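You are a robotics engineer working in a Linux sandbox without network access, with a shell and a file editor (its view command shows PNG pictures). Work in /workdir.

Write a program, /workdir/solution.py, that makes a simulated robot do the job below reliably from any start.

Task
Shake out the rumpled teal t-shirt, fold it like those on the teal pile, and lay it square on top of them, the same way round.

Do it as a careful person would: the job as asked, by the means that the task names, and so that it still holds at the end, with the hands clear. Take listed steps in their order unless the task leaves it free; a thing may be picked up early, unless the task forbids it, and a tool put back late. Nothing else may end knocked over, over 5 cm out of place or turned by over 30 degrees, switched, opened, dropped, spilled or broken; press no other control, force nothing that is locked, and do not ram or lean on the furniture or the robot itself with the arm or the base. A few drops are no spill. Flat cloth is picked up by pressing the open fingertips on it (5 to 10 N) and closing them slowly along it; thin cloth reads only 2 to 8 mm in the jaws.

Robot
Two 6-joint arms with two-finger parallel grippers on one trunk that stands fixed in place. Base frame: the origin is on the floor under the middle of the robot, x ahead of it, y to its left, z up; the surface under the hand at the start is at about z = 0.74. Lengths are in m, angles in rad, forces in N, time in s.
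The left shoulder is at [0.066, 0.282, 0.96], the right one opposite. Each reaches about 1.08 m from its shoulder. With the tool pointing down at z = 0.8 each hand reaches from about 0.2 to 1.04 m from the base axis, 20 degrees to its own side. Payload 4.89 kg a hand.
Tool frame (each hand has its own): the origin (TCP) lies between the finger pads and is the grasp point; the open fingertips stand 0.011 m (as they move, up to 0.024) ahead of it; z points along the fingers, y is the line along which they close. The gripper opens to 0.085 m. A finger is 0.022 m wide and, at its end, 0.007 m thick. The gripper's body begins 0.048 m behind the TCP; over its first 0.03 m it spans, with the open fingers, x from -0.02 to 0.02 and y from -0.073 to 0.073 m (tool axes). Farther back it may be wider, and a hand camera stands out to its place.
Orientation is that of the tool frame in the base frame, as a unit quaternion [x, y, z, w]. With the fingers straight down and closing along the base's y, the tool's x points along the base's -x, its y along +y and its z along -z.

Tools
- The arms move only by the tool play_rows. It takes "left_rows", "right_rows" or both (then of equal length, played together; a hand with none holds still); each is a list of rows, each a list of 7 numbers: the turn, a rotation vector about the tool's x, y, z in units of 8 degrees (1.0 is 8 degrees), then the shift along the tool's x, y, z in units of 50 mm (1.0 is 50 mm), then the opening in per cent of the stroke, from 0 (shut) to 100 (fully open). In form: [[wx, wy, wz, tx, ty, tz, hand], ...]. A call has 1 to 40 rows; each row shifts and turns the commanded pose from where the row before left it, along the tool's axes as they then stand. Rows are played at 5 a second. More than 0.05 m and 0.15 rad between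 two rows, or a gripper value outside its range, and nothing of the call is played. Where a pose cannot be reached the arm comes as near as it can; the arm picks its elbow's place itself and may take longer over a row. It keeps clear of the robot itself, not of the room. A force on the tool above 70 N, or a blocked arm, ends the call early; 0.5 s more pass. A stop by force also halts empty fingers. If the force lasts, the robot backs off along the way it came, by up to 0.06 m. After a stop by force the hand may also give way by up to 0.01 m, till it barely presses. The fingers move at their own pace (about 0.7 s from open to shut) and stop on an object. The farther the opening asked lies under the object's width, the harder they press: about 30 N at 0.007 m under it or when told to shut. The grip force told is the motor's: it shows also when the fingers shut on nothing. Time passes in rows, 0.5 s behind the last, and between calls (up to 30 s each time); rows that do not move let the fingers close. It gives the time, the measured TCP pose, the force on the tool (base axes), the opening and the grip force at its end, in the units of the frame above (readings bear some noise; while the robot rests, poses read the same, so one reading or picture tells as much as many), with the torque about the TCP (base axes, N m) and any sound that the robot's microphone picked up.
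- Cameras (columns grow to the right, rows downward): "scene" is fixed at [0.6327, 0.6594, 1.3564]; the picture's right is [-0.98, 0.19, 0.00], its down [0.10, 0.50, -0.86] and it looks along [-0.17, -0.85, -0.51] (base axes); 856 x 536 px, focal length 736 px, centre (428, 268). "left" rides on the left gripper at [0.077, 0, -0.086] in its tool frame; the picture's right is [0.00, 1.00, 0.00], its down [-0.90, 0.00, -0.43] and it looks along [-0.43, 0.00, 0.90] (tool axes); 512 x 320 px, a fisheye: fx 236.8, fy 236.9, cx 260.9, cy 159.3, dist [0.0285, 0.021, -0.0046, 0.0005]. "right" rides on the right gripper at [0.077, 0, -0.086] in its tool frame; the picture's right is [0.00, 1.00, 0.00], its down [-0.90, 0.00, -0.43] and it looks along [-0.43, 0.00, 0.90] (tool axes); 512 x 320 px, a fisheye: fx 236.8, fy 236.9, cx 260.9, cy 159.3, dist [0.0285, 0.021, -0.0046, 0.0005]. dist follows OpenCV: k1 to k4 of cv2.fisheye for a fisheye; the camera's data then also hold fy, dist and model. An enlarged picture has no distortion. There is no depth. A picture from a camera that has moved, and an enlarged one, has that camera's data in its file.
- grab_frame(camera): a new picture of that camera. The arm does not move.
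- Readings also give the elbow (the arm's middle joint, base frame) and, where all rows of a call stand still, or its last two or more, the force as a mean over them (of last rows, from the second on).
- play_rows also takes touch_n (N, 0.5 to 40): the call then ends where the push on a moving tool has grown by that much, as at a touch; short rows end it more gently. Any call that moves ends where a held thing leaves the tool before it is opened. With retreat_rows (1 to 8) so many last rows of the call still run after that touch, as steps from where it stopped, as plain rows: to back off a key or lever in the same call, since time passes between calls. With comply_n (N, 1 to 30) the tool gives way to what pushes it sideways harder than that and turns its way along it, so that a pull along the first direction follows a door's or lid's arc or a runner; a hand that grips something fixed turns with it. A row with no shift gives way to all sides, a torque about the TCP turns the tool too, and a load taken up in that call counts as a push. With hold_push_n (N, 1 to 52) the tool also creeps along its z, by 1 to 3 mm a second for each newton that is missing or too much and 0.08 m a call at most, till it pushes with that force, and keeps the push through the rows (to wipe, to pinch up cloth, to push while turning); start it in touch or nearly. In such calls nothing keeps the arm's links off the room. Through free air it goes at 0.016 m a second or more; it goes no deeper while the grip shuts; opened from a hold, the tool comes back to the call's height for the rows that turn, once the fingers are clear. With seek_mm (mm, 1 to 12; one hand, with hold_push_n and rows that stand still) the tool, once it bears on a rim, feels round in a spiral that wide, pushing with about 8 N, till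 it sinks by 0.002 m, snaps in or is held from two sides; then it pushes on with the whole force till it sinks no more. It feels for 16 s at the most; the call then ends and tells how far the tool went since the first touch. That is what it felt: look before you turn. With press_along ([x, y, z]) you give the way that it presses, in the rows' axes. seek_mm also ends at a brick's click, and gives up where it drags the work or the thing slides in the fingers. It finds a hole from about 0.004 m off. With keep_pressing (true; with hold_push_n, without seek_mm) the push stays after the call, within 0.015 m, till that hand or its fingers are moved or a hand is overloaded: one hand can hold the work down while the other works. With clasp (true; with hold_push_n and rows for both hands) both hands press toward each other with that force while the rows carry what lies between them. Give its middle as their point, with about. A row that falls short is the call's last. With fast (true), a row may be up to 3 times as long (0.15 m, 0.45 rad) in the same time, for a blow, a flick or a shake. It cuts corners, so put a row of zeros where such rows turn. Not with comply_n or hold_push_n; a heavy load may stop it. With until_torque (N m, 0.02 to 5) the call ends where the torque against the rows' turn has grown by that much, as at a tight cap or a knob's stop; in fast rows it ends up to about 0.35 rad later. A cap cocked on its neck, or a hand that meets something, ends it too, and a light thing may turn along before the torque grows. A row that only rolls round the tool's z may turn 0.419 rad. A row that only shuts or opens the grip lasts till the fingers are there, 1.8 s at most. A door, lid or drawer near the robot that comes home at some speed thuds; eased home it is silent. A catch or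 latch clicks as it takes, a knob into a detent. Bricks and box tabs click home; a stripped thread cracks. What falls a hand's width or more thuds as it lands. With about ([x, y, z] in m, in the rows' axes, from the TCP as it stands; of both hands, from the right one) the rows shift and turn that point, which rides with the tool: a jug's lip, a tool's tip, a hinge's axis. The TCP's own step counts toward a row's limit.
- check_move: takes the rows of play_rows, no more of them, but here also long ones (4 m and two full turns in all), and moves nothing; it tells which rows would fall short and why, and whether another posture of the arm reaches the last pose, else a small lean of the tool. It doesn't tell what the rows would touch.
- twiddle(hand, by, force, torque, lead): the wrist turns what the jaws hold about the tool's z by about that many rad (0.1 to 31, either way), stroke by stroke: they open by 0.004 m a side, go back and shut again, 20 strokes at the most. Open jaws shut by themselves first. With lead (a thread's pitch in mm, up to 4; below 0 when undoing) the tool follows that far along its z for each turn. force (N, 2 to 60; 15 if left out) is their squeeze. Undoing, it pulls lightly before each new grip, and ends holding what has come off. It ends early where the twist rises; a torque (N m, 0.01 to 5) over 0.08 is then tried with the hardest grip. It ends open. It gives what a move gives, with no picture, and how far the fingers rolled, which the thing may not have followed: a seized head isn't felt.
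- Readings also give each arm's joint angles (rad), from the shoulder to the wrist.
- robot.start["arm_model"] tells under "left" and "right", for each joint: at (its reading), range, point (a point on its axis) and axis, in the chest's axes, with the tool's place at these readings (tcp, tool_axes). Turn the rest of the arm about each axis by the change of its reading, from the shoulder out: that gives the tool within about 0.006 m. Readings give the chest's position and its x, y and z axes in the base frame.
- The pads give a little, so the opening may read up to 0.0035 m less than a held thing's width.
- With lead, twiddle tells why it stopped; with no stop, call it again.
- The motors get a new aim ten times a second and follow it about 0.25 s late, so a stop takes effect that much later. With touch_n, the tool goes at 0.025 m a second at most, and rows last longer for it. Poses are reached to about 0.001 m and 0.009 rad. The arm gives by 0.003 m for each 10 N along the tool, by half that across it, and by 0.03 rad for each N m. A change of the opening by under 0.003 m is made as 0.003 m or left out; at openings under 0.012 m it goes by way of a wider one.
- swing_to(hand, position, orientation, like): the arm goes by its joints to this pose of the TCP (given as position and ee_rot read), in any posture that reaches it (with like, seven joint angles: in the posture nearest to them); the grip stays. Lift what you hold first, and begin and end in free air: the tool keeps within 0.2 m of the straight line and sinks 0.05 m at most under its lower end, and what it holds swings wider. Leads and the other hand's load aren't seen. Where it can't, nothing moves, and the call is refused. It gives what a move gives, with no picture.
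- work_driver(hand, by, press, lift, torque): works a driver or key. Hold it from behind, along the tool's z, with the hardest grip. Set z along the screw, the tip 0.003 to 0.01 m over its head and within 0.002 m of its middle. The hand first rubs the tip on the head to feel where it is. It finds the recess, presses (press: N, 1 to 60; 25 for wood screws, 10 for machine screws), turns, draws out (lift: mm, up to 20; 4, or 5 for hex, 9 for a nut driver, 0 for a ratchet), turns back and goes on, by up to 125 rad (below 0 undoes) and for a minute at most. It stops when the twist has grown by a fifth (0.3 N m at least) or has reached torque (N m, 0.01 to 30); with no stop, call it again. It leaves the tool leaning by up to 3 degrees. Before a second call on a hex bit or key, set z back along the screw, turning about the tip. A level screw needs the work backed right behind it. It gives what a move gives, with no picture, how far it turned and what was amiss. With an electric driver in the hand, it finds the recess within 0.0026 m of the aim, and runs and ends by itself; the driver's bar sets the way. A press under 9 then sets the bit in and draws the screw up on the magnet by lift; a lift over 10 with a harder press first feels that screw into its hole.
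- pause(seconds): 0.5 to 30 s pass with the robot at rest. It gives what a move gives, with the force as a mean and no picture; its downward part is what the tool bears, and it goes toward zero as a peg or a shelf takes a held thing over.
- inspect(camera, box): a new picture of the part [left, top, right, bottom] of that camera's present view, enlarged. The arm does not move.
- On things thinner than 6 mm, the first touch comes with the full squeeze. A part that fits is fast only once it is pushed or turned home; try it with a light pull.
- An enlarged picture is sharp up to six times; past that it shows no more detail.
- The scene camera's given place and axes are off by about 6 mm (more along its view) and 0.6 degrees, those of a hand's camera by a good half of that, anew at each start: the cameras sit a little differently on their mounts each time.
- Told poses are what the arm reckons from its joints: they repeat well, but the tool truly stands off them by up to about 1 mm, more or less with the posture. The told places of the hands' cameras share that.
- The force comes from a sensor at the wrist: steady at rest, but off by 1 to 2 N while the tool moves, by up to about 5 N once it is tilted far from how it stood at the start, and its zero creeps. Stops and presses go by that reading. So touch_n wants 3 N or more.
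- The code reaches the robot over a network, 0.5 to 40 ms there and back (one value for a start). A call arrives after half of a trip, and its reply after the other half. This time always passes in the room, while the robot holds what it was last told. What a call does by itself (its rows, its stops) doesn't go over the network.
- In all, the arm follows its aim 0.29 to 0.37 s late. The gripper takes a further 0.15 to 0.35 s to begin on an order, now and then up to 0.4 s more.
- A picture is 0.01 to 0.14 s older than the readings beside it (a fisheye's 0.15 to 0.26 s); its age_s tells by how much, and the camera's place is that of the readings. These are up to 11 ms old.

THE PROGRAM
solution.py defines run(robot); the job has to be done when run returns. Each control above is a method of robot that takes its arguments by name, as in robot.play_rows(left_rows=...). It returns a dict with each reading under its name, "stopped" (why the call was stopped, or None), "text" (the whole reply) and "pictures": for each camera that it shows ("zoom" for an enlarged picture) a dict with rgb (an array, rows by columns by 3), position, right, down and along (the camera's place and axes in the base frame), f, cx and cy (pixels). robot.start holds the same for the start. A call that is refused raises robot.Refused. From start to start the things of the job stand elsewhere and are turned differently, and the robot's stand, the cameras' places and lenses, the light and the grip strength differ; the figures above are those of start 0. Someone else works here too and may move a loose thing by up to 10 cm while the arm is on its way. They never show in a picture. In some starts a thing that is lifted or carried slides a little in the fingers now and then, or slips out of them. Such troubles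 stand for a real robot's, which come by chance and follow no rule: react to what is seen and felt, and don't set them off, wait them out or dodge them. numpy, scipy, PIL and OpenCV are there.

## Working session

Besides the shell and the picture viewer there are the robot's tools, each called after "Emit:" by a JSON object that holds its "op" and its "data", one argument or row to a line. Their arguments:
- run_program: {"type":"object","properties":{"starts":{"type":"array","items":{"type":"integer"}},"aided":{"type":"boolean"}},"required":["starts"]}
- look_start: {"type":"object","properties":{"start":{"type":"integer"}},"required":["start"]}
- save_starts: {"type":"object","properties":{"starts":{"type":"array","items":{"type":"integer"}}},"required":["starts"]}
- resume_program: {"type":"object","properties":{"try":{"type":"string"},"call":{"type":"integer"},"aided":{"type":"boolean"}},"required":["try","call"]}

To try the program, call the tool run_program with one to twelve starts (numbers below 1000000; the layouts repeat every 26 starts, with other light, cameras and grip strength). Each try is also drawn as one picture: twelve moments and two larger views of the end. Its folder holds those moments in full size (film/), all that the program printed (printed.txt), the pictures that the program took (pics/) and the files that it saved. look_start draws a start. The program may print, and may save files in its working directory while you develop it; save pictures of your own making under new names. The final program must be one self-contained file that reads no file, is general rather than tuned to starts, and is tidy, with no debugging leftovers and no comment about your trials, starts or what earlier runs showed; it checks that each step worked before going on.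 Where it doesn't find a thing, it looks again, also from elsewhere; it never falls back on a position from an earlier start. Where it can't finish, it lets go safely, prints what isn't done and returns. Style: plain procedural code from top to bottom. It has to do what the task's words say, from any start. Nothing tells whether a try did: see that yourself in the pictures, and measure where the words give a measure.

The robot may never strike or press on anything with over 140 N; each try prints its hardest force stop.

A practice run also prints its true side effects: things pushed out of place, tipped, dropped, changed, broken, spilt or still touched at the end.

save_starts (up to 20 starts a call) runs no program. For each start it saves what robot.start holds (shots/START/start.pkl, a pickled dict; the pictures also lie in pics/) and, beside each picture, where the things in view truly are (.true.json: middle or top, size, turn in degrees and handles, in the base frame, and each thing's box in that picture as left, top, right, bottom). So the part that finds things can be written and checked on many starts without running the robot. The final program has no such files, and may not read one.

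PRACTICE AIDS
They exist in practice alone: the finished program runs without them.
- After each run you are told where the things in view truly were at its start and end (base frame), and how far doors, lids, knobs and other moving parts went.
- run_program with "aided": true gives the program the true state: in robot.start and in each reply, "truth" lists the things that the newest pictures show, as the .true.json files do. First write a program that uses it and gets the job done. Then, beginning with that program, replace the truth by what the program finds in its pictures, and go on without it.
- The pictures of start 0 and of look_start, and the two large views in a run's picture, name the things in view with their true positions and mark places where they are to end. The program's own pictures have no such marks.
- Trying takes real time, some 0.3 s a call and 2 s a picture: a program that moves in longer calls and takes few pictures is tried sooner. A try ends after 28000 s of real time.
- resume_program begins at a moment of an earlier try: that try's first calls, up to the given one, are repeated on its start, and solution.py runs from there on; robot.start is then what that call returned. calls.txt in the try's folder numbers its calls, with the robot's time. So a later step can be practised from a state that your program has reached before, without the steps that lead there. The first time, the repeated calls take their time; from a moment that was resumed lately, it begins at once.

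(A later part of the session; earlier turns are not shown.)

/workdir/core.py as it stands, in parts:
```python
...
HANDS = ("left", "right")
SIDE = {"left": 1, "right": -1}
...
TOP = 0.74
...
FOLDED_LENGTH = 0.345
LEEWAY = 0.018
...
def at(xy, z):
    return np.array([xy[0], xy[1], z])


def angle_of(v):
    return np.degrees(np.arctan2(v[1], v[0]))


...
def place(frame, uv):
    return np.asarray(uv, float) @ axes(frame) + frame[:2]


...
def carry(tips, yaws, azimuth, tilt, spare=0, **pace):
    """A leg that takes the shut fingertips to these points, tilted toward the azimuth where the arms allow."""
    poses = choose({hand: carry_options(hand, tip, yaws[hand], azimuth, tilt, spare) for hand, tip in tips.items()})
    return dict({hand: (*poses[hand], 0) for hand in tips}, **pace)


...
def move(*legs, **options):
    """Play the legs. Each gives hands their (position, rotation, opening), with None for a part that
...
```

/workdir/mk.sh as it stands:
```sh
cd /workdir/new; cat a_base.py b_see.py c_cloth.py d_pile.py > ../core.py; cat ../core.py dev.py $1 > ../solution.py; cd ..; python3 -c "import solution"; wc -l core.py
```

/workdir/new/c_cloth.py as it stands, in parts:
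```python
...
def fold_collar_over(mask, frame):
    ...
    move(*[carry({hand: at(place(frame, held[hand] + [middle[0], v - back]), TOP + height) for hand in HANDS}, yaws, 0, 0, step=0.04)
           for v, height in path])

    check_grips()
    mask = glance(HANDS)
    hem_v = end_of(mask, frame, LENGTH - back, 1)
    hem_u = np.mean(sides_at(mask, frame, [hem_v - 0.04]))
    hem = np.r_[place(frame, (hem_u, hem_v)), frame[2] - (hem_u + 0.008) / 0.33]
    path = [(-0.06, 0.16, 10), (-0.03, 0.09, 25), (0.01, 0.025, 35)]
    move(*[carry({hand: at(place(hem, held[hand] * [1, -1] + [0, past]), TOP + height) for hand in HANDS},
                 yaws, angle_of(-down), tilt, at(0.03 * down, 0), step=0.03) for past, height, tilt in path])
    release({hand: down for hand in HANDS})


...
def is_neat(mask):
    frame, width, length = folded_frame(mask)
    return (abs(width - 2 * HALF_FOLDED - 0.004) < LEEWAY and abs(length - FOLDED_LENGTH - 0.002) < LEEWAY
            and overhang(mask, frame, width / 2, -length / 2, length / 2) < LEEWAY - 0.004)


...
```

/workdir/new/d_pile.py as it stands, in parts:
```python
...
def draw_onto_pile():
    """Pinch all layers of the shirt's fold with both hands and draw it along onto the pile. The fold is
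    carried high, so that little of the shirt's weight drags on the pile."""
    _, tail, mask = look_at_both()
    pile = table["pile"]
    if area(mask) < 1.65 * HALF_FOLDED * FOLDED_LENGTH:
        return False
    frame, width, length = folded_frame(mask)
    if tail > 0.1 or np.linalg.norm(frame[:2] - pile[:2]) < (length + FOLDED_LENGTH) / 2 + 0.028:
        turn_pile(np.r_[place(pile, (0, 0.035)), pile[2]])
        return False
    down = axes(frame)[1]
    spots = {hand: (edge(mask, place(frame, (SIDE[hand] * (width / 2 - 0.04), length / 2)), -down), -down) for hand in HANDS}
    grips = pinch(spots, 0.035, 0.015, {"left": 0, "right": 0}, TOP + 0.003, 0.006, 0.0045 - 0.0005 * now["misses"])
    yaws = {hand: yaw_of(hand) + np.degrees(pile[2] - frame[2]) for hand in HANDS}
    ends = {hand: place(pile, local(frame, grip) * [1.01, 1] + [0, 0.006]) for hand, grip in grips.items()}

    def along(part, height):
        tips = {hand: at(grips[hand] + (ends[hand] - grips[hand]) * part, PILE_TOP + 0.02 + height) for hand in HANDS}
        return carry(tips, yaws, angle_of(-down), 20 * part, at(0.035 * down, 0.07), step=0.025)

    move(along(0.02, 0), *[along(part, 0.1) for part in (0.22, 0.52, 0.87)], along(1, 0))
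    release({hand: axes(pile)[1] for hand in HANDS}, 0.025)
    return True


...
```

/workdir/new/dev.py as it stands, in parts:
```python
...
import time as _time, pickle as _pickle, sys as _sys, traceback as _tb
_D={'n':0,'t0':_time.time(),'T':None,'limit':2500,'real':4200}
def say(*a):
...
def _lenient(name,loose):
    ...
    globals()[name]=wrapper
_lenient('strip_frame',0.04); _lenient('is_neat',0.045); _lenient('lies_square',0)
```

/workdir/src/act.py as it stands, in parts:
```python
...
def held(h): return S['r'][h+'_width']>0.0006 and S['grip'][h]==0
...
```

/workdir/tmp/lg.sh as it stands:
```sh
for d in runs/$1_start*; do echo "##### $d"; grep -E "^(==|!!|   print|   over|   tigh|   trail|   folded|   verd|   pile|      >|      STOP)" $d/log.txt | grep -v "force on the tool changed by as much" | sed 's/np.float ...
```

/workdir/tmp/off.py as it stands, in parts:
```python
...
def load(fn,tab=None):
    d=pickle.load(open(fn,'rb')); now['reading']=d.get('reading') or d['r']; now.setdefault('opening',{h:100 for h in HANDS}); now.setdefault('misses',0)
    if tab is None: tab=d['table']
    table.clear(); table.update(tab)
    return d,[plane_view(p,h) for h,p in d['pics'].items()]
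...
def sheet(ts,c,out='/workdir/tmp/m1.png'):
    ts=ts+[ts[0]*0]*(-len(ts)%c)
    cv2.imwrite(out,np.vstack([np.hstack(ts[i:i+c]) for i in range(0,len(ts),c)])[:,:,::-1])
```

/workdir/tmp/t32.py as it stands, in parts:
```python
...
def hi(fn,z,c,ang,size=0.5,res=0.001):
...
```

View /workdir/runs/025_start116/film.png

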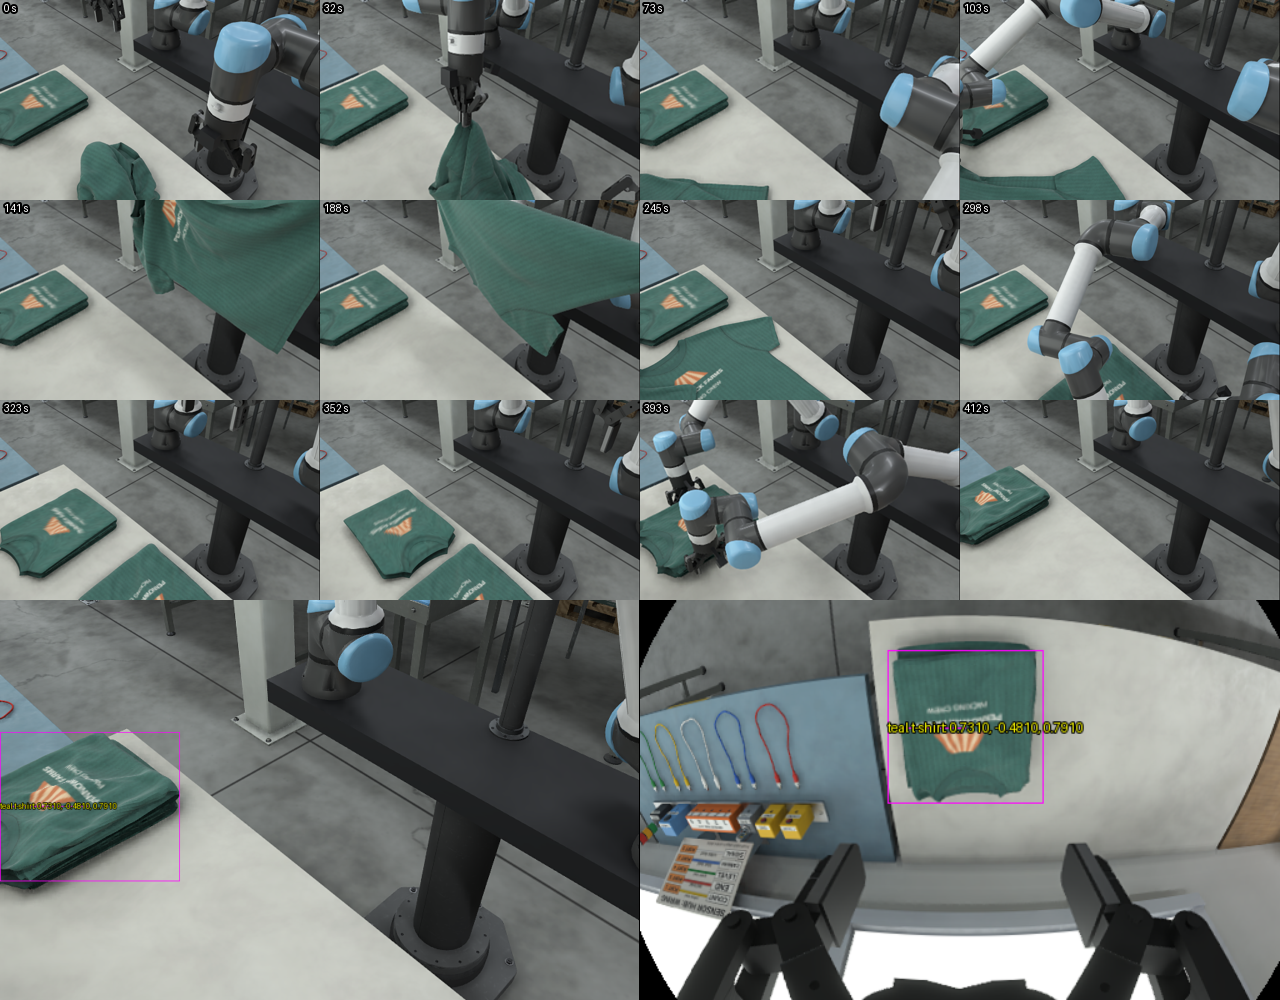

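```bash
cd /workdir; grep -l "folded" shots/*/pics/*.true.json | head -3; cat $(grep -l "folded" shots/*/pics/*.true.json | head -1); echo; python3 - <<'E'
import pickle,glob
for s in (105,106,108,111,114,116):
    f=sorted(glob.glob(f'runs/025_start{s}/*.pkl'))[-1]; d=pickle.load(open(f,'rb'))
    print(s,d['T']); print('   ',d['reading'].get('truth'), d['table']['pile'], d['table']['home'])
E
```

```text
shots/10/pics/000_left.true.json
shots/10/pics/000_right.true.json
shots/10/pics/000_scene.true.json
{"time_s": 0.0, "things": [{"name": "teal t-shirt", "centre": [0.654, 0.071, 0.785], "corners": [[0.553, 0.05, 0.83], [0.694, -0.032, 0.741], [0.813, 0.086, 0.742], [0.637, 0.216, 0.741]], "top_z": 0.873, "own_corners": [[0.65, 0.059, 0.795], [0.74, 0.063, 0.741], [0.673, 0.051, 0.741], [0.68, 0.194, 0.741]], "lies_open": 0.13, "neck": [0.667, 0.107, 0.744], "box": [-12, -10, 167, 167]}, {"name": "folded teal t-shirt", "centre": [0.741, -0.484, 0.769], "size": [0.286, 0.372, 0.02], "yaw": -89.0, "tilt": 0, "foot_top_z": [0.76, 0.779], "box": [-24, 131, -3, 199]}, {"name": "folded teal t-shirt", "centre": [0.758, -0.479, 0.749], "size": [0.286, 0.372, 0.02], "yaw": -91.0, "tilt": 0, "foot_top_z": [0.736, 0.762], "box": [-23, 105, 6, 197]}]}
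105 {'name': 'teal t-shirt', 'centre': [0.723, -0.476, 0.792], 'corners': [[0.565, -0.611, 0.788], [0.895, -0.609, 0.794], [0.898, -0.372, 0.794], [0.572, -0.342, 0.798]], 'top_z': 0.819, 'own_corners': [[0.867, -0.431, 0.789], [0.855, -0.523, 0.785], [0.793, -0.416, 0.803], [0.728, -0.466, 0.789]], 'lies_open': 0.27, 'neck': [0.904, -0.475, 0.781]}
    [{'name': 'teal t-shirt', 'centre': [0.723, -0.476, 0.792], 'corners': [[0.565, -0.611, 0.788], [0.895, -0.609, 0.794], [0.898, -0.372, 0.794], [0.572, -0.342, 0.798]], 'top_z': 0.819, 'own_corners': [[0.867, -0.431, 0.789], [0.855, -0.523, 0.785], [0.793, -0.416, 0.803], [0.728, -0.466, 0.789]], 'lies_open': 0.27, 'neck': [0.904, -0.475, 0.781]}] [ 0.73898446 -0.48733786  1.54673524] [ 0.7334507  -0.48733786  1.57767586]
106 {'name': 'teal t-shirt', 'centre': [0.667, -0.582, 0.79], 'corners': [[0.506, -0.719, 0.799], [0.837, -0.736, 0.783], [0.82, -0.457, 0.804], [0.506, -0.439, 0.789]], 'top_z': 0.819, 'own_corners': [[0.794, -0.532, 0.788], [0.782, -0.62, 0.793], [0.761, -0.532, 0.799], [0.697, -0.569, 0.784]], 'lies_open': 0.29, 'neck': [0.843, -0.595, 0.781]}
    [{'name': 'teal t-shirt', 'centre': [0.667, -0.582, 0.79], 'corners': [[0.506, -0.719, 0.799], [0.837, -0.736, 0.783], [0.82, -0.457, 0.804], [0.506, -0.439, 0.789]], 'top_z': 0.819, 'own_corners': [[0.794, -0.532, 0.788], [0.782, -0.62, 0.793], [0.761, -0.532, 0.799], [0.697, -0.569, 0.784]], 'lies_open': 0.29, 'neck': [0.843, -0.595, 0.781]}] [ 0.66871115 -0.58758957  1.55085773] [ 0.67812239 -0.58758957  1.58453248]
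108 {'name': 'teal t-shirt', 'centre': [0.679, -0.54, 0.792], 'corners': [[0.524, -0.395, 0.798], [0.523, -0.675, 0.789], [0.856, -0.674, 0.791], [0.831, -0.406, 0.782]], 'top_z': 0.818, 'own_corners': [[0.822, -0.46, 0.789], [0.808, -0.593, 0.785], [0.755, -0.478, 0.795], [0.642, -0.53, 0.794]], 'lies_open': 0.29, 'neck': [0.855, -0.549, 0.781]}
    [{'name': 'teal t-shirt', 'centre': [0.679, -0.54, 0.792], 'corners': [[0.524, -0.395, 0.798], [0.523, -0.675, 0.789], [0.856, -0.674, 0.791], [0.831, -0.406, 0.782]], 'top_z': 0.818, 'own_corners': [[0.822, -0.46, 0.789], [0.808, -0.593, 0.785], [0.755, -0.478, 0.795], [0.642, -0.53, 0.794]], 'lies_open': 0.29, 'neck': [0.855, -0.549, 0.781]}] [ 0.68148203 -0.53554827  1.52929676] [ 0.68289952 -0.53554827  1.58320442]
111 {'name': 'teal t-shirt', 'centre': [0.67, -0.579, 0.791], 'corners': [[0.511, -0.438, 0.793], [0.514, -0.718, 0.789], [0.836, -0.736, 0.783], [0.823, -0.438, 0.796]], 'top_z': 0.819, 'own_corners': [[0.803, -0.526, 0.788], [0.801, -0.619, 0.785], [0.756, -0.531, 0.793], [0.684, -0.58, 0.791]], 'lies_open': 0.29, 'neck': [0.848, -0.592, 0.781]}
    [{'name': 'teal t-shirt', 'centre': [0.67, -0.579, 0.791], 'corners': [[0.511, -0.438, 0.793], [0.514, -0.718, 0.789], [0.836, -0.736, 0.783], [0.823, -0.438, 0.796]], 'top_z': 0.819, 'own_corners': [[0.803, -0.526, 0.788], [0.801, -0.619, 0.785], [0.756, -0.531, 0.793], [0.684, -0.58, 0.791]], 'lies_open': 0.29, 'neck': [0.848, -0.592, 0.781]}] [ 0.66912693 -0.58412408  1.56118995] [ 0.6773687  -0.58412408  1.58111276]
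114 {'name': 'teal t-shirt', 'centre': [0.715, -0.482, 0.79], 'corners': [[0.566, -0.336, 0.783], [0.552, -0.623, 0.801], [0.887, -0.632, 0.769], [0.874, -0.348, 0.79]], 'top_z': 0.816, 'own_corners': [[0.84, -0.409, 0.786], [0.835, -0.522, 0.784], [0.791, -0.424, 0.8], [0.786, -0.491, 0.784]], 'lies_open': 0.3, 'neck': [0.902, -0.489, 0.78]}
    [{'name': 'teal t-shirt', 'centre': [0.715, -0.482, 0.79], 'corners': [[0.566, -0.336, 0.783], [0.552, -0.623, 0.801], [0.887, -0.632, 0.769], [0.874, -0.348, 0.79]], 'top_z': 0.816, 'own_corners': [[0.84, -0.409, 0.786], [0.835, -0.522, 0.784], [0.791, -0.424, 0.8], [0.786, -0.491, 0.784]], 'lies_open': 0.3, 'neck': [0.902, -0.489, 0.78]}] [ 0.72287292 -0.48536525  1.5564206 ] [ 0.72702674 -0.48536525  1.59003664]
116 {'name': 'teal t-shirt', 'centre': [0.731, -0.481, 0.791], 'corners': [[0.567, -0.345, 0.79], [0.587, -0.632, 0.791], [0.909, -0.602, 0.804], [0.872, -0.33, 0.782]], 'top_z': 0.815, 'own_corners': [[0.878, -0.394, 0.789], [0.876, -0.507, 0.788], [0.798, -0.414, 0.804], [0.725, -0.473, 0.79]], 'lies_open': 0.28, 'neck': [0.903, -0.469, 0.781]}
    [{'name': 'teal t-shirt', 'centre': [0.731, -0.481, 0.791], 'corners': [[0.567, -0.345, 0.79], [0.587, -0.632, 0.791], [0.909, -0.602, 0.804], [0.872, -0.33, 0.782]], 'top_z': 0.815, 'own_corners': [[0.878, -0.394, 0.789], [0.876, -0.507, 0.788], [0.798, -0.414, 0.804], [0.725, -0.473, 0.79]], 'lies_open': 0.28, 'neck': [0.903, -0.469, 0.781]}] [ 0.73104328 -0.48444405  1.56804908] [ 0.73126722 -0.48444405  1.58526152]
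```

```bash
cd /workdir; cat > tmp/t39.py <<'E'
src=open('/workdir/tmp/t32.py').read().split("if __name__")[0]; exec(src)
ts=[]
for st,c in ((105,(0.741,-0.484)),(108,(0.691,-0.534)),(111,(0.691,-0.584)),(114,(0.741,-0.484))):
    d=f'runs/025_start{st}'; log=open(d+'/log.txt').read().split('\n')
    n=[int(l.split()[2]) for l in log if l.startswith('== push')][0]
    pk=sorted(int(f[-12:-9]) for f in glob.glob(d+'/*.pkl'))
    for k,z in (([p for p in pk if p<n][-1],0.775),(pk[-1],0.79)):
        im=hi(f'{d}/{k:03d}_look.pkl',z,c,np.radians(91))[-1]
        cv2.rectangle(im,(190-143,250-186),(190+143,250+186),(255,0,0),1)
        ts.append(im)
sheet(ts,4)
E
python3 tmp/t39.py
```

```text
(no output)
```

View /workdir/tmp/m1.png

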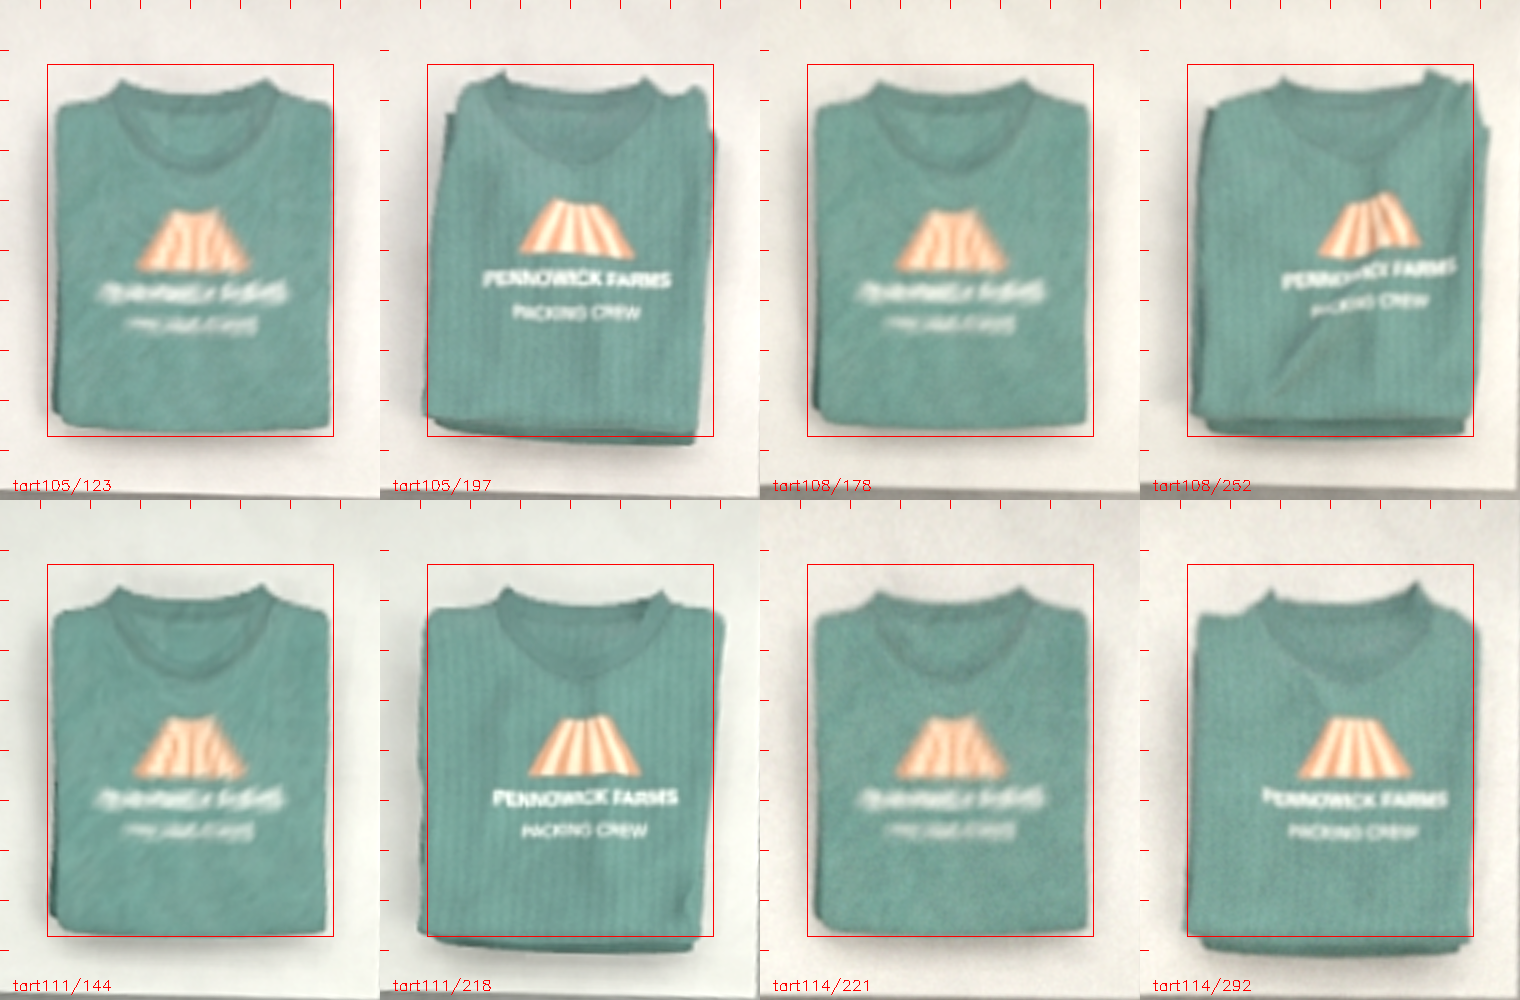

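```bash
cd /workdir; python3 - <<'E'
p='new/d_pile.py'; s=open(p).read()
s=s.replace("* [1.01, 1] + [0, 0.006])","* [1.01, 1] + [0, 0.009])"); open(p,'w').write(s)
p='new/c_cloth.py'; s=open(p).read()
a="""    path = [(-0.06, 0.16, 10), (-0.03, 0.09, 25), (0.01, 0.025, 35)]
    move(*[carry({hand: at(place(hem, held[hand] * [1, -1] + [0, past]), TOP + height) for hand in HANDS},
                 yaws, angle_of(-down), tilt, at(0.03 * down, 0), step=0.03) for past, height, tilt in path])
"""
b="""    ends = {hand: held[hand] * [1, -1] + [0, 0.005 * SIDE[hand]] for hand in HANDS}
    path = [(-0.06, 0.16, 10), (-0.03, 0.09, 25), (0.014, 0.025, 35)]
    move(*[carry({hand: at(place(hem, end + [0, past]), TOP + height) for hand, end in ends.items()},
                 yaws, angle_of(-down), tilt, at(0.04 * down, 0.03), step=0.03) for past, height, tilt in path])
"""
assert a in s; s=s.replace(a,b)
s=s.replace("abs(length - FOLDED_LENGTH - 0.002) < LEEWAY","abs(length - FOLDED_LENGTH) < LEEWAY - 0.002")
open(p,'w').write(s)
p='new/dev.py'; s=open(p).read()
s=s.replace("'real':4200","'real':8000").replace("_lenient('strip_frame',0.04); _lenient('is_neat',0.045)","_lenient('strip_frame',0); _lenient('is_neat',0)")
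open(p,'w').write(s)
E
sh mk.sh; (timeout 550 python3 tmp/mock.py 0:13 > tmp/mk1.txt 2>&1 & timeout 550 python3 tmp/mock.py 13:26 > tmp/mk2.txt 2>&1; wait); cat tmp/mk1.txt tmp/mk2.txt | cut -c1-200
```

```text
1220 core.py
0.44 0.12 -1 t 204 calls 160 spread_by_c spread_by_s turn_over turn_over fold_near_s fold_collar push_pile turn_pile draw_onto_p turn_pile push_pile
0.44 -0.17 1 t 196 calls 150 spread_by_c spread_by_s turn_over fold_near_s fold_collar push_pile turn_pile draw_onto_p turn_pile push_pile
0.54 0.03 1 t 190 calls 150 spread_by_c spread_by_s turn_over fold_near_s fold_collar push_pile turn_pile draw_onto_p turn_pile push_pile
0.49 0.19 -1 t 202 calls 160 spread_by_c spread_by_s turn_over turn_over fold_near_s fold_collar push_pile turn_pile draw_onto_p turn_pile push_pile
     1 ('release<fold_collar_over84', 'r', 'far', [0.77, 0.31, 0.87], 0.818, 0.94)
0.29 -0.02 1 t 191 calls 150 spread_by_c spread_by_s turn_over fold_near_s fold_collar push_pile turn_pile draw_onto_p turn_pile push_pile
0.19 0.17 -1 t 201 calls 160 spread_by_c spread_by_s turn_over turn_over fold_near_s fold_collar push_pile turn_pile draw_onto_p turn_pile push_pile
0.44 -0.02 -1 t 207 calls 160 spread_by_c spread_by_s turn_over turn_over fold_near_s fold_collar push_pile turn_pile draw_onto_p turn_pile push_pile
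0.44 0.03 1 t 191 calls 150 spread_by_c spread_by_s turn_over fold_near_s fold_collar push_pile turn_pile draw_onto_p turn_pile push_pile
0.49 -0.02 1 t 192 calls 150 spread_by_c spread_by_s turn_over fold_near_s fold_collar push_pile turn_pile draw_onto_p turn_pile push_pile
     1 ('release<fold_collar_over74', 'r', 'far', [0.77, 0.31, 0.87], 0.818, 0.94)
0.49 0.08 1 t 189 calls 150 spread_by_c spread_by_s turn_over fold_near_s fold_collar push_pile turn_pile draw_onto_p turn_pile push_pile
     1 ('release<fold_collar_over74', 'r', 'far', [0.77, 0.31, 0.87], 0.818, 0.94)
0.39 -0.02 1 t 192 calls 150 spread_by_c spread_by_s turn_over fold_near_s fold_collar push_pile turn_pile draw_onto_p turn_pile push_pile
0.39 0.03 -1 t 205 calls 160 spread_by_c spread_by_s turn_over turn_over fold_near_s fold_collar push_pile turn_pile draw_onto_p turn_pile push_pile
0.39 0.08 1 t 190 calls 150 spread_by_c spread_by_s turn_over fold_near_s fold_collar push_pile turn_pile draw_onto_p turn_pile push_pile
0.34 0.03 1 t 191 calls 150 spread_by_c spread_by_s turn_over fold_near_s fold_collar push_pile turn_pile draw_onto_p turn_pile push_pile
0.34 0.08 -1 t 204 calls 160 spread_by_c spread_by_s turn_over turn_over fold_near_s fold_collar push_pile turn_pile draw_onto_p turn_pile push_pile
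0.29 0.08 1 t 189 calls 150 spread_by_c spread_by_s turn_over fold_near_s fold_collar push_pile turn_pile draw_onto_p turn_pile push_pile
```

Emit:
{"op": "run_program", "data": {
  "starts": [144,145,146,147,148,149,150,151,152,153,154,155]
}}

```text
start 144: the program ran to its end; ended at 774 s after 426 calls; force stops 0; side effects: crew tee is still touched; picture: runs/026_start144/film.png
truly, at the start (base frame, m): teal t-shirt middle [0.568, -0.006, 0.785], its own corners (two of the hem, then the upper outer ends) [[0.566, -0.018, 0.795], [0.654, 0.0, 0.741], [0.59, -0.022, 0.741], [0.573, 0.119, 0.741]], the middle of its top edge [0.575, 0.032, 0.744], 13% lying open; folded teal t-shirt middle [0.541, -0.484, 0.769], turned -89.0 degrees; folded teal t-shirt middle [0.558, -0.479, 0.749], turned -91.0 degrees
truly, at the end (base frame, m): teal t-shirt middle [0.499, 0.097, 0.804], its own corners (two of the hem, then the upper outer ends) [[0.493, -0.059, 0.742], [0.49, 0.106, 0.755], [0.456, 0.052, 0.771], [0.51, -0.089, 1.021]], the middle of its top edge [0.478, 0.056, 0.75], 19% lying open

start 145: the program ran to its end; ended at 483 s after 296 calls; force stops 0; side effects: none; picture: runs/026_start145/film.png
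truly, at the start (base frame, m): teal t-shirt middle [0.568, -0.01, 0.785], its own corners (two of the hem, then the upper outer ends) [[0.567, -0.022, 0.795], [0.653, 0.006, 0.741], [0.591, -0.023, 0.741], [0.559, 0.115, 0.741]], the middle of its top edge [0.57, 0.028, 0.744], 13% lying open; folded teal t-shirt middle [0.591, -0.484, 0.769], turned -89.0 degrees; folded teal t-shirt middle [0.608, -0.479, 0.749], turned -91.0 degrees
truly, at the end (base frame, m): teal t-shirt middle [0.576, -0.478, 0.79], its own corners (two of the hem, then the upper outer ends) [[0.713, -0.409, 0.789], [0.722, -0.521, 0.785], [0.647, -0.423, 0.798], [0.57, -0.473, 0.793]], the middle of its top edge [0.753, -0.481, 0.781], 29% lying open

start 146: the program ran to its end; ended at 459 s after 285 calls; force stops 0; side effects: none; picture: runs/026_start146/film.png
truly, at the start (base frame, m): teal t-shirt middle [0.689, -0.017, 0.785], its own corners (two of the hem, then the upper outer ends) [[0.692, -0.029, 0.795], [0.767, 0.021, 0.741], [0.715, -0.024, 0.741], [0.647, 0.102, 0.741]], the middle of its top edge [0.681, 0.021, 0.744], 13% lying open; folded teal t-shirt middle [0.641, -0.584, 0.769], turned -89.0 degrees; folded teal t-shirt middle [0.658, -0.579, 0.749], turned -91.0 degrees
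truly, at the end (base frame, m): teal t-shirt middle [0.624, -0.581, 0.79], its own corners (two of the hem, then the upper outer ends) [[0.76, -0.494, 0.788], [0.767, -0.635, 0.786], [0.687, -0.526, 0.796], [0.675, -0.6, 0.784]], the middle of its top edge [0.801, -0.59, 0.781], 29% lying open

start 147: the program ran to its end; ended at 766 s after 396 calls; force stops 0; side effects: crew tee is still touched; picture: runs/026_start147/film.png
truly, at the start (base frame, m): teal t-shirt middle [0.723, -0.039, 0.785], its own corners (two of the hem, then the upper outer ends) [[0.723, -0.051, 0.795], [0.808, -0.021, 0.741], [0.747, -0.052, 0.741], [0.712, 0.086, 0.741]], the middle of its top edge [0.725, -0.001, 0.744], 13% lying open
truly, at the end (base frame, m): teal t-shirt middle [0.722, -0.038, 1.253], its own corners (two of the hem, then the upper outer ends) [[0.746, -0.043, 0.831], [0.751, 0.026, 1.035], [0.725, -0.008, 1.537], [0.79, -0.012, 1.105]], the middle of its top edge [0.721, -0.015, 1.479], 4% lying open

start 148: the program ran to its end; ended at 313 s after 195 calls; force stops 0; side effects: none; picture: runs/026_start148/film.png
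truly, at the start (base frame, m): teal t-shirt middle [0.628, -0.107, 0.785], its own corners (two of the hem, then the upper outer ends) [[0.63, -0.118, 0.795], [0.706, -0.069, 0.741], [0.654, -0.114, 0.741], [0.588, 0.013, 0.741]], the middle of its top edge [0.62, -0.069, 0.744], 13% lying open; folded teal t-shirt middle [0.641, -0.584, 0.769], turned -89.0 degrees; folded teal t-shirt middle [0.658, -0.579, 0.749], turned -91.0 degrees
truly, at the end (base frame, m): teal t-shirt middle [0.617, -0.588, 0.789], its own corners (two of the hem, then the upper outer ends) [[0.754, -0.521, 0.788], [0.74, -0.634, 0.785], [0.698, -0.519, 0.794], [0.66, -0.635, 0.797]], the middle of its top edge [0.796, -0.59, 0.781], 30% lying open

start 149: the program ran to its end; ended at 357 s after 222 calls; force stops 0; side effects: none; picture: runs/026_start149/film.png
truly, at the start (base frame, m): teal t-shirt middle [0.637, 0.002, 0.785], its own corners (two of the hem, then the upper outer ends) [[0.638, -0.009, 0.795], [0.715, 0.038, 0.741], [0.662, -0.005, 0.741], [0.598, 0.122, 0.741]], the middle of its top edge [0.63, 0.04, 0.744], 13% lying open; folded teal t-shirt middle [0.591, -0.484, 0.769], turned -89.0 degrees; folded teal t-shirt middle [0.608, -0.479, 0.749], turned -91.0 degrees
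truly, at the end (base frame, m): teal t-shirt middle [0.575, -0.478, 0.79], its own corners (two of the hem, then the upper outer ends) [[0.709, -0.403, 0.789], [0.704, -0.521, 0.785], [0.651, -0.415, 0.793], [0.641, -0.504, 0.788]], the middle of its top edge [0.756, -0.488, 0.781], 28% lying open

start 150: the program ran to its end; ended at 375 s after 225 calls; force stops 0; side effects: none; picture: runs/026_start150/film.png
truly, at the start (base frame, m): teal t-shirt middle [0.708, -0.057, 0.785], its own corners (two of the hem, then the upper outer ends) [[0.708, -0.068, 0.795], [0.789, -0.027, 0.741], [0.733, -0.066, 0.741], [0.68, 0.066, 0.741]], the middle of its top edge [0.704, -0.018, 0.744], 13% lying open
truly, at the end (base frame, m): teal t-shirt middle [0.664, -0.531, 0.79], its own corners (two of the hem, then the upper outer ends) [[0.798, -0.464, 0.789], [0.778, -0.588, 0.786], [0.747, -0.48, 0.799], [0.699, -0.527, 0.79]], the middle of its top edge [0.847, -0.544, 0.781], 30% lying open

start 151: the program ran to its end; ended at 304 s after 197 calls; force stops 0; side effects: none; picture: runs/026_start151/film.png
truly, at the start (base frame, m): teal t-shirt middle [0.649, -0.071, 0.785], its own corners (two of the hem, then the upper outer ends) [[0.652, -0.083, 0.795], [0.727, -0.032, 0.741], [0.675, -0.077, 0.741], [0.607, 0.048, 0.741]], the middle of its top edge [0.641, -0.033, 0.744], 13% lying open; folded teal t-shirt middle [0.641, -0.534, 0.769], turned -89.0 degrees; folded teal t-shirt middle [0.658, -0.529, 0.749], turned -91.0 degrees
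truly, at the end (base frame, m): teal t-shirt middle [0.623, -0.531, 0.789], its own corners (two of the hem, then the upper outer ends) [[0.745, -0.459, 0.788], [0.742, -0.579, 0.785], [0.693, -0.471, 0.793], [0.693, -0.566, 0.786]], the middle of its top edge [0.809, -0.529, 0.78], 30% lying open

start 152: the program ran to its end; ended at 397 s after 246 calls; force stops 0; side effects: none; picture: runs/026_start152/film.png
truly, at the start (base frame, m): teal t-shirt middle [0.704, -0.236, 0.785], its own corners (two of the hem, then the upper outer ends) [[0.702, -0.247, 0.795], [0.789, -0.222, 0.741], [0.727, -0.25, 0.741], [0.699, -0.11, 0.741]], the middle of its top edge [0.707, -0.197, 0.744], 13% lying open; folded teal t-shirt middle [0.691, -0.734, 0.769], turned -89.0 degrees
truly, at the end (base frame, m): teal t-shirt middle [0.669, -0.737, 0.79], its own corners (two of the hem, then the upper outer ends) [[0.795, -0.68, 0.788], [0.78, -0.767, 0.787], [0.757, -0.67, 0.798], [0.712, -0.749, 0.787]], the middle of its top edge [0.846, -0.746, 0.781], 28% lying open

start 153: the program ran to its end; ended at 626 s after 358 calls; force stops 0; side effects: none; picture: runs/026_start153/film.png
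truly, at the start (base frame, m): teal t-shirt middle [0.66, -0.065, 0.785], its own corners (two of the hem, then the upper outer ends) [[0.66, -0.077, 0.795], [0.743, -0.04, 0.741], [0.684, -0.076, 0.741], [0.639, 0.059, 0.741]], the middle of its top edge [0.658, -0.026, 0.744], 13% lying open
truly, at the end (base frame, m): teal t-shirt middle [0.625, -0.536, 0.79], its own corners (two of the hem, then the upper outer ends) [[0.759, -0.474, 0.791], [0.76, -0.572, 0.796], [0.698, -0.485, 0.794], [0.663, -0.553, 0.784]], the middle of its top edge [0.802, -0.544, 0.781], 29% lying open

start 154: the program ran to its end; ended at 541 s after 324 calls; force stops 0; side effects: none; picture: runs/026_start154/film.png
truly, at the start (base frame, m): teal t-shirt middle [0.575, -0.05, 0.785], its own corners (two of the hem, then the upper outer ends) [[0.573, -0.062, 0.795], [0.661, -0.04, 0.741], [0.598, -0.065, 0.741], [0.576, 0.076, 0.741]], the middle of its top edge [0.58, -0.012, 0.744], 13% lying open; folded teal t-shirt middle [0.591, -0.534, 0.769], turned -89.0 degrees; folded teal t-shirt middle [0.608, -0.529, 0.749], turned -91.0 degrees
truly, at the end (base frame, m): teal t-shirt middle [0.581, -0.541, 0.79], its own corners (two of the hem, then the upper outer ends) [[0.708, -0.46, 0.789], [0.705, -0.576, 0.785], [0.654, -0.47, 0.802], [0.642, -0.594, 0.788]], the middle of its top edge [0.762, -0.537, 0.781], 29% lying open

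start 155: the program ran to its end; ended at 468 s after 274 calls; force stops 0; side effects: none; picture: runs/026_start155/film.png
truly, at the start (base frame, m): teal t-shirt middle [0.679, 0.141, 0.785], its own corners (two of the hem, then the upper outer ends) [[0.675, 0.13, 0.795], [0.766, 0.137, 0.741], [0.699, 0.123, 0.741], [0.701, 0.265, 0.741]], the middle of its top edge [0.691, 0.178, 0.744], 13% lying open
truly, at the end (base frame, m): teal t-shirt middle [0.681, -0.429, 0.792], its own corners (two of the hem, then the upper outer ends) [[0.82, -0.388, 0.787], [0.811, -0.459, 0.784], [0.776, -0.38, 0.797], [0.641, -0.455, 0.789]], the middle of its top edge [0.859, -0.413, 0.781], 26% lying open
```

```bash
cd /workdir; for s in 144 147 153 154 155 145 146; do sh tmp/lg.sh 026 | sed -n "/start$s/,/== push_pile/p" | awk -v s=$s '/#####/{n++} n==1' | cut -c1-250; tail -1 runs/026_start$s/log.txt | cut -c1-100; done
```

```text
##### runs/026_start144
 P 0.0
== corners 14 ['left'] trail 0.629 tighten 0.701 P 0.0
== corners 35 ['left'] trail 0.776 tighten 0.773 P 0.005
== shoulders 54 tighten 0.590 P 0.006
== turn_over 76 [0.141] P 0.0
== fold_near_side 89 P 0.0 verdict strip_frame False
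== corners 101 ['left'] trail 0.775 tighten 0.716 P 0.0
== shoulders 120 tighten 0.614 P 0.0
== turn_over 142 [0.175] P 0.005
== turn_over 155 [0.141] P 0.0
== fold_near_side 168 P 0.0 overhang 0.007 verdict strip_frame True
== fold_collar_over 178 P 0.009 folded_frame (([0.647, 0.202, 3.155 ]), (0.296), (0.337)) verdict is_neat False
== corners 194 ['left'] trail 0.543 trail 0.790 tighten 0.744 P 0.000
== corners 226 ['right'] trail 0.743 tighten 0.738 P 0.0
== corners 247 ['right'] trail 0.556 trail 0.776 tighten 0.738 P 0.0
== corners 279 ['right'] trail 0.741 tighten 0.723 P 0.0
== corners 300 ['right'] trail 0.732 tighten 0.680 P 0.0
== corners 321 ['left'] trail 0.785 tighten 0.779 P 0.0
== shoulders 340 tighten 0.584 P 0.0
== turn_over 362 [0.175] P 0.004
== turn_over 375 [0.141] P 0.0
== fold_near_side 388 P 0.0 overhang 0.012 verdict strip_frame True
== fold_collar_over 398 P 0.009 folded_frame (([0.643, 0.193, 3.182]), (0.304), (0.331)) verdict is_neat False
== corners 414 ['left'] trail 0.525
time is up
##### runs/026_start147
 P 0.0
== corners 14 ['left'] trail 0.687 tighten 0.730 P 0.0
== corners 35 ['left'] trail 0.775 tighten 0.757 P 0.011
== shoulders 54 tighten 0.558 P 0.004
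== turn_over 76 [0.141] P 0.0
== turn_over 89 [0.175] P 0.005
== turn_over 102 [(0.129)] P 0.0
== turn_over 115 [0.175] P 0.009
== corners 130 ['left'] trail 0.791 tighten 0.737 P 0.009
== corners 151 ['left'] trail 0.741 tighten 0.776 P 0.007
== shoulders 170
!! next_step the cloth slipped [('shoulders', 781), ('tighten', 634), ('check_grips', 99)]
== corners 182 ['right'] trail 0.695 tighten 0.639 P 0.002
== turn_over 201 [0.141] P 0.0
== fold_near_side 214 P 0.0 verdict strip_frame False
== corners 226 ['right'] trail 0.709 tighten 0.717 P 0.0
== corners 247 ['left'] trail 0.687 tighten 0.697 P 0.000
== corners 268 ['right'] trail 0.627 tighten 0.624 P 0.0
== corners 289 ['right'] trail 0.726 tighten 0.702 P 1.25e-05
== corners 310 ['left'] trail 0.779 tighten 0.714 P 0.003
== corners 331 ['left'] trail 0.714 tighten 0.748 P 0.0
== corners 352 ['right'] trail 0.780 tighten 0.726 P 0.0
== corners 373 ['left'] trail 0.747 tighten 0.748 P 0.0
== corners 394 ['left']
time is up
##### runs/026_start153
 P 0.0
== corners 14 ['left'] trail 0.619 trail 0.826 tighten 0.750 P 0.0
== shoulders 40 tighten 0.607 P 0.0
== turn_over 62 [0.175] P 0.007
== turn_over 75 [0.141] P 0.0
== fold_near_side 88 P 0.0 overhang 0.011 verdict strip_frame True
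== fold_collar_over 98 P 0.010 folded_frame (([0.623, 0.189, 3.167]), (0.299), (0.319)) verdict is_neat False
== corners 114 ['left'] trail 0.504 trail 0.809 tighten 0.765 P 0.004
== corners 146 ['left'] trail 0.769 tighten 0.776 P 0.006
== shoulders 165
 STOP stopped in row 13 (left hand): the held thing left the tool; the commanded pose is now the measured one
!! next_step the cloth slipped [('shoulders', 781), ('tighten', 634), ('check_grips', 99)]
== corners 177 ['right'] trail 0.714 tighten 0.697 P 0.0
== corners 198 ['left'] trail 0.782 tighten 0.763 P 0.003
== shoulders 217 tighten 0.563 P 0.009
== turn_over 239 [0.141] P 0.0
== fold_near_side 252 P 0.0 overhang 0.005 verdict strip_frame True
== fold_collar_over 262 P 0.010 folded_frame (([0.634 , 0.201, 3.129]), (0.288), (0.336)) overhang 0.003 verdict is_neat True folded_frame (([0.634, 0.201, 3.127]), (0.288), (0.336)) folded_frame (([ 0.629, -0.539, 1.587]), (0.263), (0.331)) pile [ 0
== push_pile 287 [(-0.244)] folded_frame (([ 0.624, -0.250 , 1.627 ]), (0.263), (0.333)) pile [ 0.624 -0.250 1.627 ]
   pile [ 0.62677905 -0.54426896  1.55774709]
##### runs/026_start154
 P 0.0
== corners 14 ['left'] trail 0.617 trail 0.781 tighten 0.751 P 0.0
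== corners 42 ['left'] trail 0.787 tighten 0.746 P 0.0
== shoulders 61 tighten 0.597 P 0.0
== turn_over 83 [0.175] P 0.007
== turn_over 96 [0.141] P 0.0
== fold_near_side 109 P 0.0 verdict strip_frame False
== corners 121 ['left'] trail 0.789 tighten 0.762 P 0.0
== shoulders 140 tighten 0.612 P 0.0
== corners 164 ['right'] trail 0.792 tighten 0.783 P 0.009
== shoulders 183 tighten 0.602 P 0.007
== turn_over 205 [0.141] P 0.0
== fold_near_side 218 P 0.0 overhang 0.002 verdict strip_frame True
== fold_collar_over 228 P 0.012 folded_frame (([0.612, 0.213, 3.145]), (0.279), (0.359)) overhang 0.004 verdict is_neat True folded_frame (([0.612, 0.213, 3.145]), (0.279), (0.359)) folded_frame (([ 0.584, -0.537, 1.585]), (0.270), (0.342)) pile [ 0.
== push_pile 253 [(-0.244)] folded_frame (([ 0.578, -0.250, 1.633]), (0.268), (0.344)) pile [ 0.578 -0.250 1.633]
   pile [ 0.59499468 -0.54526581  1.58516647]
##### runs/026_start155
 P 0.0
== corners 14 ['left'] trail 0.659 tighten 0.709 P 0.0
== shoulders 33 tighten 0.582 P 0.0
== corners 57 ['right'] trail 0.766 tighten 0.763 P 0.009
== shoulders 76 tighten 0.601
!! next_step the cloth slipped [('shoulders', 783), ('lay_away', 645), ('check_grips', 99)]
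== corners 90 ['right'] trail 0.741 tighten 0.730 P 2.5e-05
== corners 111 ['left'] trail 0.728 tighten 0.756 P 0.011
== shoulders 130 tighten 0.590 P 0.007
== turn_over 152 [0.141] P 0.0
== fold_near_side 165 P 0.0 overhang -0.001 verdict strip_frame True
== fold_collar_over 175 P 0.011 folded_frame (([0.636, 0.195, 3.091]), (0.269), (0.332)) overhang 0.009 verdict is_neat True folded_frame (([0.636, 0.195, 3.091]), (0.269), (0.332)) folded_frame (([ 0.689, -0.435, 1.581]), (0.267), (0.337)) pile [ 0.
== push_pile 200 [(-0.247)] folded_frame (([ 0.685 , -0.252, 1.618]), (0.265), (0.337)) pile [ 0.685 -0.252 1.618]
   pile [ 0.69364644 -0.4349197   1.53513325]
##### runs/026_start145
 P 0.0
== corners 14 ['left'] trail 0.690 tighten 0.707 P 0.0
== shoulders 33 tighten 0.600 P 0.0
== turn_over 55 [0.175] P 0.006
== turn_over 68 [0.141] P 0.0
== fold_near_side 81 P 0.0 overhang 0.007 verdict strip_frame True
== fold_collar_over 91 P 0.010 folded_frame (([0.624, 0.199, 3.132]), (0.296), (0.346)) verdict is_neat False
== corners 107 ['left'] trail 0.498 trail 0.763 tighten 0.759 P 0.010
== shoulders 137 tighten 0.616 P 0.006
== turn_over 159 [0.141] P 0.0
== fold_near_side 172 P 0.0 overhang 0.004 verdict strip_frame True
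== fold_collar_over 182
!! next_step a pinch caught too little cloth [('fold_collar_over', 893), ('pinch', 592)] P 0.0 overhang 0.006 verdict strip_frame True
== fold_collar_over 191
!! next_step a pinch caught too little cloth [('fold_collar_over', 893), ('pinch', 592)] P 0.0 overhang 0.005 verdict strip_frame True
== fold_collar_over 200 P 0.009 folded_frame (([0.633, 0.214, 3.175 ]), (0.290), (0.344)) overhang 0.005 verdict is_neat True folded_frame (([0.633, 0.214, 3.175 ]), (0.290), (0.344)) folded_frame (([ 0.581, -0.488, 1.590]), (0.270), (0.342)) pile [ 
== push_pile 225 [(-0.235)] folded_frame (([ 0.577, -0.241, 1.634 ]), (0.267), (0.341)) pile [ 0.577 -0.241 1.634 ]
   pile [ 0.58528616 -0.48562023  1.57908075]
##### runs/026_start146
 P 0.0
== corners 14 ['left'] trail 0.609 trail 0.776 tighten 0.781 P 0.0
== shoulders 40 tighten 0.599 P 0.0
== turn_over 62 [0.175] P 0.008
== turn_over 75 [0.141] P 0.0
== fold_near_side 88 P 0.0 overhang 0.001 verdict strip_frame True
== fold_collar_over 98 P 0.010 folded_frame (([0.622, 0.176, 3.194]), (0.282), (0.328)) verdict is_neat False
== corners 114 ['left'] trail 0.526 trail 0.742 tighten 0.712 P 0.010
== shoulders 144 tighten 0.604 P 0.007
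== turn_over 166 [0.141] P 0.0
== fold_near_side 179 P 0.0 overhang 0.002 verdict strip_frame True
== fold_collar_over 189 P 0.012 folded_frame (([0.624, 0.171, 3.111]), (0.290), (0.337)) overhang 0.005 verdict is_neat True folded_frame (([0.624, 0.171, 3.111]), (0.290), (0.337)) folded_frame (([ 0.632, -0.588 , 1.577]), (0.269), (0.338)) pile [ 0
== push_pile 214 [(-0.274)] folded_frame (([ 0.630, -0.282, 1.624]), (0.267), (0.339)) pile [ 0.630 -0.282 1.624]
   pile [ 0.63506886 -0.58927859  1.53215588]
```

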